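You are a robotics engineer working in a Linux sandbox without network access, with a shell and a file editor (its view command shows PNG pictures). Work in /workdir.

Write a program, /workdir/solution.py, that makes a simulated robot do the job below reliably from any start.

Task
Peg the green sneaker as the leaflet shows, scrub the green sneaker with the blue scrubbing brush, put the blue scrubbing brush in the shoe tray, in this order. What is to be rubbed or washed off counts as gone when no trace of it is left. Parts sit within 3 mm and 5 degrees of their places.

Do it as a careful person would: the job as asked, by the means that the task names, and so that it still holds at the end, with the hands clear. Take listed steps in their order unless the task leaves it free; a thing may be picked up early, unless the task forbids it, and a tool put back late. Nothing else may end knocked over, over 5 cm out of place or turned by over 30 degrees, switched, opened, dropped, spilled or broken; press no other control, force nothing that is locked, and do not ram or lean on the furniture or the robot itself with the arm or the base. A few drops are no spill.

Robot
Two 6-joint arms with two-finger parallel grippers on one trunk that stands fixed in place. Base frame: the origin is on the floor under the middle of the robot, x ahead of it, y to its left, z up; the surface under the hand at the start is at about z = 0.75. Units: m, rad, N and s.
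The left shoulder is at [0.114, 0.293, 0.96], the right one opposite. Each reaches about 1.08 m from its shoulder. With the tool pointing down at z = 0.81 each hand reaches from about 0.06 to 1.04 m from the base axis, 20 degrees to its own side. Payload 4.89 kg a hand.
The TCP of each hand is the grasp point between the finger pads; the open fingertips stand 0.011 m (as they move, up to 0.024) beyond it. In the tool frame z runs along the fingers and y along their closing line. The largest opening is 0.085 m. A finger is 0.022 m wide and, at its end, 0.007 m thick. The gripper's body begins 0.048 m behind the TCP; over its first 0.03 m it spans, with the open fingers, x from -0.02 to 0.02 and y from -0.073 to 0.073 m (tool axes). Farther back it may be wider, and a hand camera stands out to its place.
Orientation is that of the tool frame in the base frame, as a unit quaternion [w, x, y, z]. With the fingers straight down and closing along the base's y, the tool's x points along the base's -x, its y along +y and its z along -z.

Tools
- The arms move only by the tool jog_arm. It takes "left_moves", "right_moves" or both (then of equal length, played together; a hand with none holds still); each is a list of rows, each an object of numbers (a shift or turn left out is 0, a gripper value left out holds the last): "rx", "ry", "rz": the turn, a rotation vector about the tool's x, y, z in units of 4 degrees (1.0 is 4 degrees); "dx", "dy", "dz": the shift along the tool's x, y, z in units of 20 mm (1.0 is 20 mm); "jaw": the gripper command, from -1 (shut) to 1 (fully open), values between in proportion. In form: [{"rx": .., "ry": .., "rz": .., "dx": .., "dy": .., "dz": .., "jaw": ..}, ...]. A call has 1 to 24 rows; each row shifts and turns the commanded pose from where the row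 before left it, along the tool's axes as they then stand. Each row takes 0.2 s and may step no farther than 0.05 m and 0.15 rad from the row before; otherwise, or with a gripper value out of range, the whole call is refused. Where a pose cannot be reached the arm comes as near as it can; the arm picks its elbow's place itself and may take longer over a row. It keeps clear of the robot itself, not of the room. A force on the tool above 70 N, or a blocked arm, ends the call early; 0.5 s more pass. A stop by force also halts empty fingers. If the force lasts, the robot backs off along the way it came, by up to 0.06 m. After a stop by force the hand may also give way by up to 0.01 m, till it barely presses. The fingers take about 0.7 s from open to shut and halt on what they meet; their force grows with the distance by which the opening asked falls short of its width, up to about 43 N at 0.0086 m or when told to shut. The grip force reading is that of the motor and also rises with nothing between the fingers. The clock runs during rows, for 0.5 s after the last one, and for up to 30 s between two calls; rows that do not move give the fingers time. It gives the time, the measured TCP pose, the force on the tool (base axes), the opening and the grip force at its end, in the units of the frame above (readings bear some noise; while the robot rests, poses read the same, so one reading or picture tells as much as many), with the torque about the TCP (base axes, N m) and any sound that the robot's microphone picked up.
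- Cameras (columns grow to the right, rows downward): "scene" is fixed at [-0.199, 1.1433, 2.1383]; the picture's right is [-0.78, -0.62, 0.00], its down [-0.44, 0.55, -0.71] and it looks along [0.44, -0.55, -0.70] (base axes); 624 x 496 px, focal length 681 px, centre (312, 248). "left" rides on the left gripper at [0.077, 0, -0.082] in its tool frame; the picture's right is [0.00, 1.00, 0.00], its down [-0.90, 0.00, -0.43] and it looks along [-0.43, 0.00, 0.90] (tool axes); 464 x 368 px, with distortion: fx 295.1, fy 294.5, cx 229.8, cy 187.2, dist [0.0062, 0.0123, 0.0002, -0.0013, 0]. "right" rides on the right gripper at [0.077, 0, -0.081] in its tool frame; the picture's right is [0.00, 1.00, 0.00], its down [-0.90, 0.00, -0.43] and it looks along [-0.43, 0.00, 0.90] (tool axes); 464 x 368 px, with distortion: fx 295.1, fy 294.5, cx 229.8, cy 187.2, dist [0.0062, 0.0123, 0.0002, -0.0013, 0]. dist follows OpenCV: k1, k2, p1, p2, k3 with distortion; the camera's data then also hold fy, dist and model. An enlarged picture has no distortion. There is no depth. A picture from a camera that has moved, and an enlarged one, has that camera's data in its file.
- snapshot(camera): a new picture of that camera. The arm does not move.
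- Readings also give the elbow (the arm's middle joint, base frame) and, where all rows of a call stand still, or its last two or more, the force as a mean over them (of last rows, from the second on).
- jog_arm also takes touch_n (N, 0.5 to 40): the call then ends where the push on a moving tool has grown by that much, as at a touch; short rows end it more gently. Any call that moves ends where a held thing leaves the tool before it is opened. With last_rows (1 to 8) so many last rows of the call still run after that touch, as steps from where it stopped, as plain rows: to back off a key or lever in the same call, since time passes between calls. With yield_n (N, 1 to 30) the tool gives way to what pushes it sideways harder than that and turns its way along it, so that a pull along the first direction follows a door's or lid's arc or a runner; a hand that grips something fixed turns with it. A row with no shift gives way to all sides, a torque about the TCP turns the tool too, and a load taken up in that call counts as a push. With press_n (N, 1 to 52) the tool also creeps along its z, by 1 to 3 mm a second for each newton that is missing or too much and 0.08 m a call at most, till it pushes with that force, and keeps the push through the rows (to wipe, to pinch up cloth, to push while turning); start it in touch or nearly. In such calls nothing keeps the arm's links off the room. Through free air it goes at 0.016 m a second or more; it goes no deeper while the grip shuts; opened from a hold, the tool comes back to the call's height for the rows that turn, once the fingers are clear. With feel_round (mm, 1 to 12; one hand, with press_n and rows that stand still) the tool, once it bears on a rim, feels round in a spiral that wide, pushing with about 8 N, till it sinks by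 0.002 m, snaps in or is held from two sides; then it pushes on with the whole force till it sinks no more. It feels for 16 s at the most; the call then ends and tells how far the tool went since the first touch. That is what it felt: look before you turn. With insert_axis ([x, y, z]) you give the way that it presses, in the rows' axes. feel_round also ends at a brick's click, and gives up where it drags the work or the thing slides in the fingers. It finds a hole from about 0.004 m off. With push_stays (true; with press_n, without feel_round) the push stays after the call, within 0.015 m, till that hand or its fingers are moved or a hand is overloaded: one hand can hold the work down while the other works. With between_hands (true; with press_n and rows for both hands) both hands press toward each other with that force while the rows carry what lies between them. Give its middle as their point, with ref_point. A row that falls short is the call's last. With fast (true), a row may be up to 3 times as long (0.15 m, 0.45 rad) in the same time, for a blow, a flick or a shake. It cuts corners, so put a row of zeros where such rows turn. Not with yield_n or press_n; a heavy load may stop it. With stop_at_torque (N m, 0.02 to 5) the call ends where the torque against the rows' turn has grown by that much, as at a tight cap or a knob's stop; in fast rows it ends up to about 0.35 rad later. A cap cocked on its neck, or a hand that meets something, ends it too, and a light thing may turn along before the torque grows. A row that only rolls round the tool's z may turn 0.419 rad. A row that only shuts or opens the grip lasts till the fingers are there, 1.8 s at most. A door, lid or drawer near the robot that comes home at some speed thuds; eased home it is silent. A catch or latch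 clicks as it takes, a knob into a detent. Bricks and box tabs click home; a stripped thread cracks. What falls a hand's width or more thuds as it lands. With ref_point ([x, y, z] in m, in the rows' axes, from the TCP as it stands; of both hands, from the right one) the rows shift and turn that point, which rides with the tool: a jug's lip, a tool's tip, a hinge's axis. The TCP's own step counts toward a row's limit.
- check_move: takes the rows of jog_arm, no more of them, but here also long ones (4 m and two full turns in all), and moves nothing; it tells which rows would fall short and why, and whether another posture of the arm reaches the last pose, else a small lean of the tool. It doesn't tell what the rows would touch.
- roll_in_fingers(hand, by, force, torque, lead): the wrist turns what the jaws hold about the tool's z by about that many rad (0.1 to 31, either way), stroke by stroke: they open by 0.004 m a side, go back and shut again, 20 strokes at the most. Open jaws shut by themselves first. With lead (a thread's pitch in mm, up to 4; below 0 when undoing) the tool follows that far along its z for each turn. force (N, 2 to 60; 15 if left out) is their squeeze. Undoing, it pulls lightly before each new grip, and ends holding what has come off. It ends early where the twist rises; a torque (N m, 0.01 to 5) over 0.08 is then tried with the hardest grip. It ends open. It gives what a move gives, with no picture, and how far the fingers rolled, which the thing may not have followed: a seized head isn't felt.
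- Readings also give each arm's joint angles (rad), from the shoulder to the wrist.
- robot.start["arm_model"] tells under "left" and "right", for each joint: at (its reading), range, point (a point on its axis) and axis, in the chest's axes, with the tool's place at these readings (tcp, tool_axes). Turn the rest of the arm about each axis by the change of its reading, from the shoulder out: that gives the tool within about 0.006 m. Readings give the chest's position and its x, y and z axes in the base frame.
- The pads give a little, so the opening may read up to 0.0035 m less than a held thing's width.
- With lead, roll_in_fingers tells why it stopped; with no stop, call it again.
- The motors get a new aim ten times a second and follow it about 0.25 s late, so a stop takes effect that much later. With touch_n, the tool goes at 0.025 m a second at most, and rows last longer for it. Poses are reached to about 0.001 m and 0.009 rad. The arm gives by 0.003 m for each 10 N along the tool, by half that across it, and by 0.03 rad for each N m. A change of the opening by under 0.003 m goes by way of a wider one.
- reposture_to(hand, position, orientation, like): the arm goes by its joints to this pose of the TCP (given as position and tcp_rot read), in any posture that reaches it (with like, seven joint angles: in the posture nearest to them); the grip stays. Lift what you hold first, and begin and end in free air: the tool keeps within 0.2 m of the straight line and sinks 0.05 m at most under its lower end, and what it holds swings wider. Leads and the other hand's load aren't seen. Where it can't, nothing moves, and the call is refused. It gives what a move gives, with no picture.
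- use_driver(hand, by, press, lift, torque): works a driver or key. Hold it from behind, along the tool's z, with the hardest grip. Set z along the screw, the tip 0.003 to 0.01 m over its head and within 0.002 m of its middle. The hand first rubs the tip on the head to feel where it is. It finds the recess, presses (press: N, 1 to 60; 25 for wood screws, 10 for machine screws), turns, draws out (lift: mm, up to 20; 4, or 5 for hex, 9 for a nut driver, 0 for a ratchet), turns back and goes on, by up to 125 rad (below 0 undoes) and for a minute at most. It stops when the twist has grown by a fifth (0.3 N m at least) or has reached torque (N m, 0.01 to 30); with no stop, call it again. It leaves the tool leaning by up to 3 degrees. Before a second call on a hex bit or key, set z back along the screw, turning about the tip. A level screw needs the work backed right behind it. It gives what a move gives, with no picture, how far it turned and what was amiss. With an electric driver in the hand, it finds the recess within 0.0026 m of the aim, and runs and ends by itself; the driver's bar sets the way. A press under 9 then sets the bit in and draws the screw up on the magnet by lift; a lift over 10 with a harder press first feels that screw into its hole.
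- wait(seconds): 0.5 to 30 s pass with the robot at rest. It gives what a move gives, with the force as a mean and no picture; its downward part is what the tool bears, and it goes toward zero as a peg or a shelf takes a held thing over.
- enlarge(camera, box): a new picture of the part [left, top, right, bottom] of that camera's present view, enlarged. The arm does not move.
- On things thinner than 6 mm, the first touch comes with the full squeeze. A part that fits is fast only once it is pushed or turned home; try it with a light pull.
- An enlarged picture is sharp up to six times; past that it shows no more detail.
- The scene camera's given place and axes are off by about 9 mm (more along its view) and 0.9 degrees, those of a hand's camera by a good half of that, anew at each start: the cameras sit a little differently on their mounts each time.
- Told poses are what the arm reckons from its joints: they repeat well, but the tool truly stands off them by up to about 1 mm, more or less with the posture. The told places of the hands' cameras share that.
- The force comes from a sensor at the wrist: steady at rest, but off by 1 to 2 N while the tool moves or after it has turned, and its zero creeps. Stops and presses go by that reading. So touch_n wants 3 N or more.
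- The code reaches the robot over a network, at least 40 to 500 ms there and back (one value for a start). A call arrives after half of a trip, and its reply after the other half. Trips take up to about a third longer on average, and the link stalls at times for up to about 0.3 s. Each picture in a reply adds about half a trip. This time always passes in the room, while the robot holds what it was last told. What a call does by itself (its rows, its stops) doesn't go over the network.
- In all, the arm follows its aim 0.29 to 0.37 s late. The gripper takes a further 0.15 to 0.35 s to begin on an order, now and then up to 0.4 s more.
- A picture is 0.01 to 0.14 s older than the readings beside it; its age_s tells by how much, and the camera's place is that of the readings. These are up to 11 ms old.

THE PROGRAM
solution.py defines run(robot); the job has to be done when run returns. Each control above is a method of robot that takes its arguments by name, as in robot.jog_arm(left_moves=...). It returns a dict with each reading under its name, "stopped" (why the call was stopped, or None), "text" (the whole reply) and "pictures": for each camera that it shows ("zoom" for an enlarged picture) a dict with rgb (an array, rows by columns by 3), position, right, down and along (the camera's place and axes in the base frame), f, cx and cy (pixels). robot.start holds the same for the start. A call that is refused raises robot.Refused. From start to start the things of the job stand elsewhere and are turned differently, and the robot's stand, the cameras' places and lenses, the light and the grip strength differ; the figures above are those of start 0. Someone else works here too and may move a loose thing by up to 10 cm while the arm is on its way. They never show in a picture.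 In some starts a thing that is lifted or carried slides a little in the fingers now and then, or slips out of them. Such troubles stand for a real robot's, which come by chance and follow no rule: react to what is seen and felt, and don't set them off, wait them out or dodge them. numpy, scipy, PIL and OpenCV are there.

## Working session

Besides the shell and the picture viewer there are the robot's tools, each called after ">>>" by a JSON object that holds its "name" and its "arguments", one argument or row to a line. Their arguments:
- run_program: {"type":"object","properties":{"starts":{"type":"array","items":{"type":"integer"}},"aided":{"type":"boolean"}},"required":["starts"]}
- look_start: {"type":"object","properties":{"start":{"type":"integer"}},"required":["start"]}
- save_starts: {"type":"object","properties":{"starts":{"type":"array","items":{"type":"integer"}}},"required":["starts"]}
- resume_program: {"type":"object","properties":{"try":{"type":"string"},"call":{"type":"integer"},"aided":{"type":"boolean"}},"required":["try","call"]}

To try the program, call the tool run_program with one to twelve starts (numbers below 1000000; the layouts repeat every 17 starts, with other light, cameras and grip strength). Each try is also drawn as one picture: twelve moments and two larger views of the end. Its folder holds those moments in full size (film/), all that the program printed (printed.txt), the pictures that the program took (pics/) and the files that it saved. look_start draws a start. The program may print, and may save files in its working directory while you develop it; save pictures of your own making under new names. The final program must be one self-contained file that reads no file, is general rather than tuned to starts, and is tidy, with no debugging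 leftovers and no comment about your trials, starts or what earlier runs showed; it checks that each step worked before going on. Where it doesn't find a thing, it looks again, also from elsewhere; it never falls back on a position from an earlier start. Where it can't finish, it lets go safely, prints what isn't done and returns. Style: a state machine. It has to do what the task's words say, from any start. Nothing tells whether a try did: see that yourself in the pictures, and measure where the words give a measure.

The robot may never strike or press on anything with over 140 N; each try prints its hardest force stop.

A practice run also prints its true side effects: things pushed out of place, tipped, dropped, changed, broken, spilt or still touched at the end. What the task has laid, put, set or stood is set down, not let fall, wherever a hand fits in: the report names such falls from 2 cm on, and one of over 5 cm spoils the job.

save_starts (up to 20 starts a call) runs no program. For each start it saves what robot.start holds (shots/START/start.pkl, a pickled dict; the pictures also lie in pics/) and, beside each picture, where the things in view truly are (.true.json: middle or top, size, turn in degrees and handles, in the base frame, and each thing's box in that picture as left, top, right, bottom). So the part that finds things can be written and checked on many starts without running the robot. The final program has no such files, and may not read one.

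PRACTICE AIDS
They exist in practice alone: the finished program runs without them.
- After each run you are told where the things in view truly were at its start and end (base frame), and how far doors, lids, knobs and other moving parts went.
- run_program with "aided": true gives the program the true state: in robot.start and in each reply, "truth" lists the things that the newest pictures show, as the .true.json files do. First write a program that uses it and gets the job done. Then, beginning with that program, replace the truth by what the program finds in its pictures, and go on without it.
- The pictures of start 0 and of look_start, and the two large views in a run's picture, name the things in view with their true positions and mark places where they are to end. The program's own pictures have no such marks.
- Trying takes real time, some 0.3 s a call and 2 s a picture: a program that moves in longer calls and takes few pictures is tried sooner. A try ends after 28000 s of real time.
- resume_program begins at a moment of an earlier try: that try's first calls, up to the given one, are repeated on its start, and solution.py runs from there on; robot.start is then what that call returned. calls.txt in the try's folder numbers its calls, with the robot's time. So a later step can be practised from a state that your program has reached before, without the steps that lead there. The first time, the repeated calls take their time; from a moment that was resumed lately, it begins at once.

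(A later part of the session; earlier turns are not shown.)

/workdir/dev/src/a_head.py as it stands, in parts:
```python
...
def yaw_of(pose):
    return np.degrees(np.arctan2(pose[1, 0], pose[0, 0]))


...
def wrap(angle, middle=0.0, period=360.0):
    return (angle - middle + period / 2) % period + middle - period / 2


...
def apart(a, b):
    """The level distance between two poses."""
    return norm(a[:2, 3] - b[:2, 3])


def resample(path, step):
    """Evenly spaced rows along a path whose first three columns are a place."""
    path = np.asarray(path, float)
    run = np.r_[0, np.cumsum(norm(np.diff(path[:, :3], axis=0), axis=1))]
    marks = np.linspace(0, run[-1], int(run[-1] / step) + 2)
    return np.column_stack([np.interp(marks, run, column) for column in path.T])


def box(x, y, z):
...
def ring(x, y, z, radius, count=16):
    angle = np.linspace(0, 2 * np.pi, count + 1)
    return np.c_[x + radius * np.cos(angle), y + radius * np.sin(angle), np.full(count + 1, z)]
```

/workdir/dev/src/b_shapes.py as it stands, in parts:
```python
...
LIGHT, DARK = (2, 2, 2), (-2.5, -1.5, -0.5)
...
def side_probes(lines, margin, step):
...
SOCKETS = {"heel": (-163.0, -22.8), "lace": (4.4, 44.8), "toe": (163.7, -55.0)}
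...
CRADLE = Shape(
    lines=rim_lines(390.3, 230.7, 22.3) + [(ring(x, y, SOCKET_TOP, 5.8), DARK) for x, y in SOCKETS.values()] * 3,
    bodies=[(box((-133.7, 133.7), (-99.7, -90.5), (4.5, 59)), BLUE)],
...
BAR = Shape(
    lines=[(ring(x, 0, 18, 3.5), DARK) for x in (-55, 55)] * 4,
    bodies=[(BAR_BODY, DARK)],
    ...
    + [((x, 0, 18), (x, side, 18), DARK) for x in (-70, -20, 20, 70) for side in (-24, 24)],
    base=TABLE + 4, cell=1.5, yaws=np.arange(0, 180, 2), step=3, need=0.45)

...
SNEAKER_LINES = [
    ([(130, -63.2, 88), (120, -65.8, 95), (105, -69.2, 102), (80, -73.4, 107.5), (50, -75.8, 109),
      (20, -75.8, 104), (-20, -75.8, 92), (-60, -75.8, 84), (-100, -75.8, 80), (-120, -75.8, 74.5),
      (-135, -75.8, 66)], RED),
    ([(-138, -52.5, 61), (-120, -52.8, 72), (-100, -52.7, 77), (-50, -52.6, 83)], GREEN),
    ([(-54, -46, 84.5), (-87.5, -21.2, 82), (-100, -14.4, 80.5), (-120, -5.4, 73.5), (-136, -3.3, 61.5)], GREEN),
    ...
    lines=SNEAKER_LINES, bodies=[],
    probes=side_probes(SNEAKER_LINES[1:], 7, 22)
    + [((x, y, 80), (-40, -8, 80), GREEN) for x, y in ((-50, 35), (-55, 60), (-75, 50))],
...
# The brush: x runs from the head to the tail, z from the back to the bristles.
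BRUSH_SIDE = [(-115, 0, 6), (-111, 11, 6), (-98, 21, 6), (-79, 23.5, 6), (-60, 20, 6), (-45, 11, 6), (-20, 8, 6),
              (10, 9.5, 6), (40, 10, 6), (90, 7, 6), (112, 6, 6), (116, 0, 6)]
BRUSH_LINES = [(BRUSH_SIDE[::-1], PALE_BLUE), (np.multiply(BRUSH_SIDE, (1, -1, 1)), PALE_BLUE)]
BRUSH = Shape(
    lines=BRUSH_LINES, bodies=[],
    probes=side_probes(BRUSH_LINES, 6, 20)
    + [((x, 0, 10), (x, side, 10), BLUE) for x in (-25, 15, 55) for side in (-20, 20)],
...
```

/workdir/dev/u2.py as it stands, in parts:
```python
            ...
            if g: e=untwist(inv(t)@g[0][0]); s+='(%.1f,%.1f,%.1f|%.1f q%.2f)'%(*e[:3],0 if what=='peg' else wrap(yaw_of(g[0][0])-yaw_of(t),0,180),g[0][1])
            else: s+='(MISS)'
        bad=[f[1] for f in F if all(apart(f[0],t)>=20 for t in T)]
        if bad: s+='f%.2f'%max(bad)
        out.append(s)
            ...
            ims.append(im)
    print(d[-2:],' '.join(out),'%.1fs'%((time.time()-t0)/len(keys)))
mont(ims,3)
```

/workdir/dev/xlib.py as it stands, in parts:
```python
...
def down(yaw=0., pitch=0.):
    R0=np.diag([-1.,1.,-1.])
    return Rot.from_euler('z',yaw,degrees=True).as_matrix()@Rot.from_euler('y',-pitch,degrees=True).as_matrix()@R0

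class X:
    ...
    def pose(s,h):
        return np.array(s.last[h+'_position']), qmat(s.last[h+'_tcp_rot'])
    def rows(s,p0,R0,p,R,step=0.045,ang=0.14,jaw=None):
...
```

```bash
cd /workdir/dev; python - <<'E'
s=open('src/a_head.py').read()
a=s.index('def resample'); b=s.index('def box')
s=s[:a]+'''def resample(path, step):
    """The rows of a path, with more between them wherever they lie over a step apart."""
    path = np.asarray(path, float)
    pieces = [np.linspace(a, b, int(norm(b - a) / step) + 1, endpoint=False) for a, b in zip(path, path[1:])]
    return np.concatenate([*pieces, path[-1:]])


'''+s[b:]
open('src/a_head.py','w').write(s)
s=open('src/b_shapes.py').read()
s=s.replace("for x, y in SOCKETS.values()] * 3","for x, y in SOCKETS.values()] * 2")
s=s.replace("(ring(x, 0, 18, 3.5), DARK) for x in (-55, 55)] * 4","(ring(x, 0, 18.4, 3.5), DARK) for x in (-55, 55)] * 3").replace("yaws=np.arange(0, 180, 2), step=3, need=0.45","yaws=np.arange(0, 180, 2), step=6, need=0.55")
a=s.index('BRUSH_SIDE = ['); b=s.index('BRUSH_LINES')
s=s[:a]+'''BRUSH_SIDE = [(-117.5, 0, 8), (-113, 12, 8), (-99, 22, 7), (-79, 24.5, 5), (-60, 20.3, 4), (-45, 11.3, 5),
              (-20, 8.3, 6), (10, 9.6, 6), (40, 11, 6), (90, 7.6, 6), (112.5, 7.5, 6), (118, 0, 7)]
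'''+s[b:]
s=s.replace("side_probes(BRUSH_LINES, 6, 20)","side_probes(BRUSH_LINES, 6, 35)").replace("side_probes(SNEAKER_LINES[1:], 7, 22)","side_probes(SNEAKER_LINES[1:], 7, 35)")
open('src/b_shapes.py','w').write(s)
s=open('u2.py').read()
s=s.replace("    print(d[-2:],' '.join(out),'%.1fs'%((time.time()-t0)/len(keys)))\n","    if len(sys.argv)>2: print(d[-2:],' '.join(out),'%.1fs'%((time.time()-t0)/len(keys)))\n")
s=s.replace("else: s+='(MISS)'","else: s+='(MISS)'\n            Q.setdefault(k,[]).append(np.r_[e[:2],0 if what=='peg' else wrap(yaw_of(g[0][0])-yaw_of(t),0,180),g[0][1]] if g else [np.nan]*4)").replace("if bad: s+='f%.2f'%max(bad)","if bad: s+='f%.2f'%max(bad); FF[k]=max(FF.get(k,0),max(bad))").replace("ims=[]","ims=[]; Q={}; FF={}")
s+='''
for k,q in Q.items():
    q=np.array(q); print(what,k,'miss',np.isnan(q[:,0]).sum(),'mean',np.nanmean(q,0),'maxabs',np.nanmax(abs(q[:,:3]),0),'minq %.2f'%np.nanmin(q[:,3]),'false %.2f'%FF.get(k,0))
'''
open('u2.py','w').write(s)
E
for w in cradle sneaker tray bar; do python u2.py $w; done; cp /tmp/m.png /tmp/m1.png; python u2.py peg; cp /tmp/m.png /tmp/m2.png;  python u2.py brush
```

```text
cradle o1 miss 0 mean [-0.21 -0.01  0.07  0.95] maxabs [1.62 0.98 0.44] minq 0.90 false 0.64
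cradle c0 miss 0 mean [-0.1  -0.1   0.03  0.99] maxabs [1.84 0.92 0.39] minq 0.95 false 0.66
cradle c1 miss 0 mean [-0.04  0.2   0.    0.88] maxabs [1.74 1.16 0.38] minq 0.88 false 0.51
cradle c2 miss 0 mean [0.84 0.53 0.02 0.81] maxabs [9.05 5.69 0.37] minq 0.34 false 0.65
sneaker o0 miss 0 mean [-0.67  0.67  0.    0.93] maxabs [1.71 2.24 0.38] minq 0.88 false 0.30
sneaker s0 miss 0 mean [-0.75  0.57 -0.04  0.92] maxabs [1.55 2.   0.38] minq 0.89 false 0.26
sneaker sz miss 0 mean [-0.76  0.41 -0.06  0.9 ] maxabs [1.48 1.91 0.4 ] minq 0.88 false 0.26
sneaker s1 miss 0 mean [-0.95  0.47 -0.08  0.89] maxabs [2.32 1.87 0.47] minq 0.86 false 0.31
sneaker s2 miss 0 mean [-0.75  0.58  0.01  0.9 ] maxabs [1.68 2.1  0.41] minq 0.87 false 0.24
sneaker s4 miss 0 mean [-0.68  0.46 -0.05  0.89] maxabs [1.64 2.   0.41] minq 0.88 false 0.20
sneaker s6 miss 0 mean [-0.66  0.59 -0.04  0.92] maxabs [1.37 2.05 0.42] minq 0.87 false 0.17
tray o0 miss 0 mean [-1.26 -1.22 -0.39  0.83] maxabs [ 9.68 10.75  4.38] minq 0.43 false 0.61
tray s0 miss 0 mean [-0.46  0.1   0.31  0.75] maxabs [8.62 3.1  3.96] minq 0.46 false 0.64
tray s3 miss 0 mean [-1.15 -0.16 -0.01  0.83] maxabs [8.52 2.12 0.43] minq 0.66 false 0.66
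bar o0 miss 15 mean [-0.23  0.04  0.11  0.87] maxabs [1.96 0.99 0.4 ] minq 0.76 false 0.62
bar o1 miss 9 mean [ 0.07 -0.04 -0.01  0.85] maxabs [2.13 0.9  0.45] minq 0.74 false 0.59
bar r0 miss 0 mean [ 0.   -0.09  0.03  0.83] maxabs [1.99 0.92 0.57] minq 0.74 false 0.57
bar r1 miss 1 mean [-0.16  0.05  0.01  0.8 ] maxabs [1.98 0.99 0.56] minq 0.67 false 0.57
bar r2 miss 0 mean [ 0.12 -0.14  0.04  0.84] maxabs [2.04 0.98 0.53] minq 0.71 false 0.56
peg o0 miss 21 mean [0.42 0.44 0.   0.98] maxabs [2.98 1.67 0.  ] minq 0.78 false 0.47
peg o1 miss 8 mean [-0.18  0.08  0.    1.  ] maxabs [2.71 3.51 0.  ] minq 0.97 false 0.56
peg r0 miss 0 mean [0.24 0.19 0.   1.  ] maxabs [2.37 1.8  0.  ] minq 0.96 false 0.46
peg r1 miss 2 mean [ 0.07 -0.13  0.    0.98] maxabs [3.41 2.34 0.  ] minq 0.72 false 0.50
peg r2 miss 0 mean [0.  0.2 0.  1. ] maxabs [2.07 1.69 0.  ] minq 0.95 false 0.00
brush b0 miss 0 mean [ 0.25  0.86 -0.02  0.86] maxabs [1.97 2.1  1.01] minq 0.80 false 0.62
brush b1 miss 0 mean [ 0.1   0.76 -0.13  0.85] maxabs [2.28 1.93 0.97] minq 0.82 false 0.54
brush b2 miss 0 mean [ 1.19 -0.08 -0.24  0.5 ] maxabs [3.82 3.02 1.38] minq 0.47 false 0.48
brush b3 miss 0 mean [-0.23  0.78 -0.01  0.82] maxabs [1.63 1.64 0.94] minq 0.80 false 0.64
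brush b5 miss 0 mean [ 0.72  0.78 -0.09  0.83] maxabs [2.99 1.85 0.98] minq 0.79 false 0.59
```

```bash
cd /workdir; cat dev/xlib.py > solution.py; cat >> solution.py <<'E'
def run(robot):
    import time
    x=X(robot); p0,R0=x.pose('left')
    print(robot.start.keys())
    for p,R in (((0.7,0.2,0.9),down(0)),((0.99,0.0,0.85),down(0)),((0.6,0.1,0.9),down(170)),((0.6,0.1,0.9),down(-179))):
        t=time.time(); r=robot.check_move(left_moves=x.rows(p0,R0,np.array(p),R,step=5,ang=5)); print({k:v for k,v in r.items() if k!='pictures'},time.time()-t)
    r=robot.jog_arm(left_moves=[dict(jaw=0.)]); print(r['text']); print(r.keys())
E
```

```text
(no output)
```

>>> {"name": "run_program", "arguments": {
  "starts": [0]
}}

```text
start 0: the program ran to its end; ended at 2 s after 5 calls; force stops 0; side effects: none; picture: runs/017_start0/film.png
truly, at the start (base frame, m): scrubbing cradle middle [0.615, 0.115, 0.779], turned -90.0 degrees; rest bar middle [0.789, 0.208, 0.763], turned 5.0 degrees; rest bar middle [0.842, 0.213, 0.763], turned 5.0 degrees; holding peg middle [0.888, 0.283, 0.802], turned -85.0 degrees; holding peg middle [0.894, 0.218, 0.802], turned -85.0 degrees; holding peg middle [0.9, 0.153, 0.802], turned -85.0 degrees; green sneaker middle [0.66, 0.446, 0.804], turned 0.0 degrees; blue scrubbing brush middle [0.575, -0.393, 0.765], turned -106.0 degrees; new stud middle [0.578, 0.623, 0.776], turned -90.0 degrees; shoe tray middle [0.66, 0.445, 0.756], turned -90.0 degrees; new stud middle [0.632, 0.623, 0.776], turned -90.0 degrees; worn stud middle [0.593, 0.813, 0.91], turned -90.0 degrees; new stud middle [0.578, 0.677, 0.776], turned -90.0 degrees
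truly, at the end (base frame, m): scrubbing cradle middle [0.615, 0.115, 0.779], turned -90.0 degrees; rest bar middle [0.789, 0.208, 0.763], turned 5.0 degrees; rest bar middle [0.842, 0.213, 0.763], turned 5.0 degrees; holding peg middle [0.888, 0.283, 0.802], turned -85.0 degrees; holding peg middle [0.894, 0.218, 0.802], turned -85.0 degrees; holding peg middle [0.9, 0.153, 0.802], turned -85.0 degrees; green sneaker middle [0.66, 0.446, 0.804], turned 0.0 degrees; blue scrubbing brush middle [0.575, -0.393, 0.765], turned -106.0 degrees; new stud middle [0.578, 0.623, 0.776], turned -90.0 degrees; shoe tray middle [0.66, 0.445, 0.756], turned -90.0 degrees; new stud middle [0.632, 0.623, 0.776], turned -90.0 degrees; worn stud middle [0.593, 0.813, 0.91], turned -90.0 degrees; new stud middle [0.578, 0.677, 0.776], turned -90.0 degrees
eft_elbow', 'right_position', 'right_tcp_rot', 'right_contact_force', 'right_moment', 'right_finger_gap', 'right_grip_force', 'right_joint angles', 'right_elbow', 'chest position', 'chest axes', 'pictures', 'arm_model'])
{'stopped': None, 'text': 'every row is in reach', 'every row is in reach': ''} 0.33807826042175293
{'stopped': None, 'text': 'left hand would fall short: row 1 (row 1: joint 3 at its end (1 is at the shoulder); short by 0.131 m and 0.0 rad; no clear posture reaches the last pose from here)', 'left hand would fall short': 'row 1 (row 1: joint 3 at its end (1 is at the shoulder); short by 0.131 m and 0.0 rad; no clear posture reaches the last pose from here)'} 0.347104549407959
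{'stopped': None, 'text': 'left hand would fall short: row 1 (row 1: joint 6 at its end (1 is at the shoulder); short by 0.029 m and 0.192 rad; another posture of the arm reaches the last pose)', 'left hand would fall short': 'row 1 (row 1: joint 6 at its end (1 is at the shoulder); short by 0.029 m and 0.192 rad; another posture of the arm reaches the last pose)'} 0.2914392948150635
{'stopped': None, 'text': 'every row is in reach', 'every row is in reach': ''} 0.3028557300567627
t: 1.7
left_position: [0.48, 0.4532, 1.1511]
left_tcp_rot: [0.0, 0.0, 1.0, 0.0]
left_contact_force: [-0.1, -0.2, -0.2]
left_mean force: [0.06, -0.06, -0.14]
left_moment: [0.03, -0.01, -0.01]
left_finger_gap: 0.0431
left_grip_force: 0.1
left_joint angles: [-0.403, -0.218, 0.0, 1.742, 1.524, 1.571, -0.401]
left_elbow: [-0.0221, 0.378, 1.3749]
right_position: [0.4717, -0.0505, 1.1253]
right_tcp_rot: [0.0, 0.0, 1.0, 0.0]
right_contact_force: [0.2, 0.0, 0.1]
right_mean force: [-0.04, 0.11, 0.08]
right_moment: [-0.01, 0.03, 0.0]
right_finger_gap: 0.0851
right_grip_force: 0.0
right_joint angles: [0.487, 0.106, 0.0, 1.504, 1.611, 1.571, 0.487]
right_elbow: [0.096, -0.393, 1.3831]
left joints allow a turn about the tool's z of: [2.618, -3.316]
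chest position: [0.0001, 0.0001, 0.96]
chest axes: [[1.0, 0.0, 0.0], [0.0, 1.0, 0.0], [0.0, 0.0, 1.0]]
dict_keys(['stopped', 'text', 't', 'left_position', 'left_tcp_rot', 'left_contact_force', 'left_mean force', 'left_moment', 'left_finger_gap', 'left_grip_force', 'left_joint angles', 'left_elbow', 'right_position', 'right_tcp_rot', 'right_contact_force', 'right_mean force', 'right_moment', 'right_finger_gap', 'right_grip_force', 'right_joint angles', 'right_elbow', "left joints allow a turn about the tool's z of", 'chest position', 'chest axes', 'pictures'])
```

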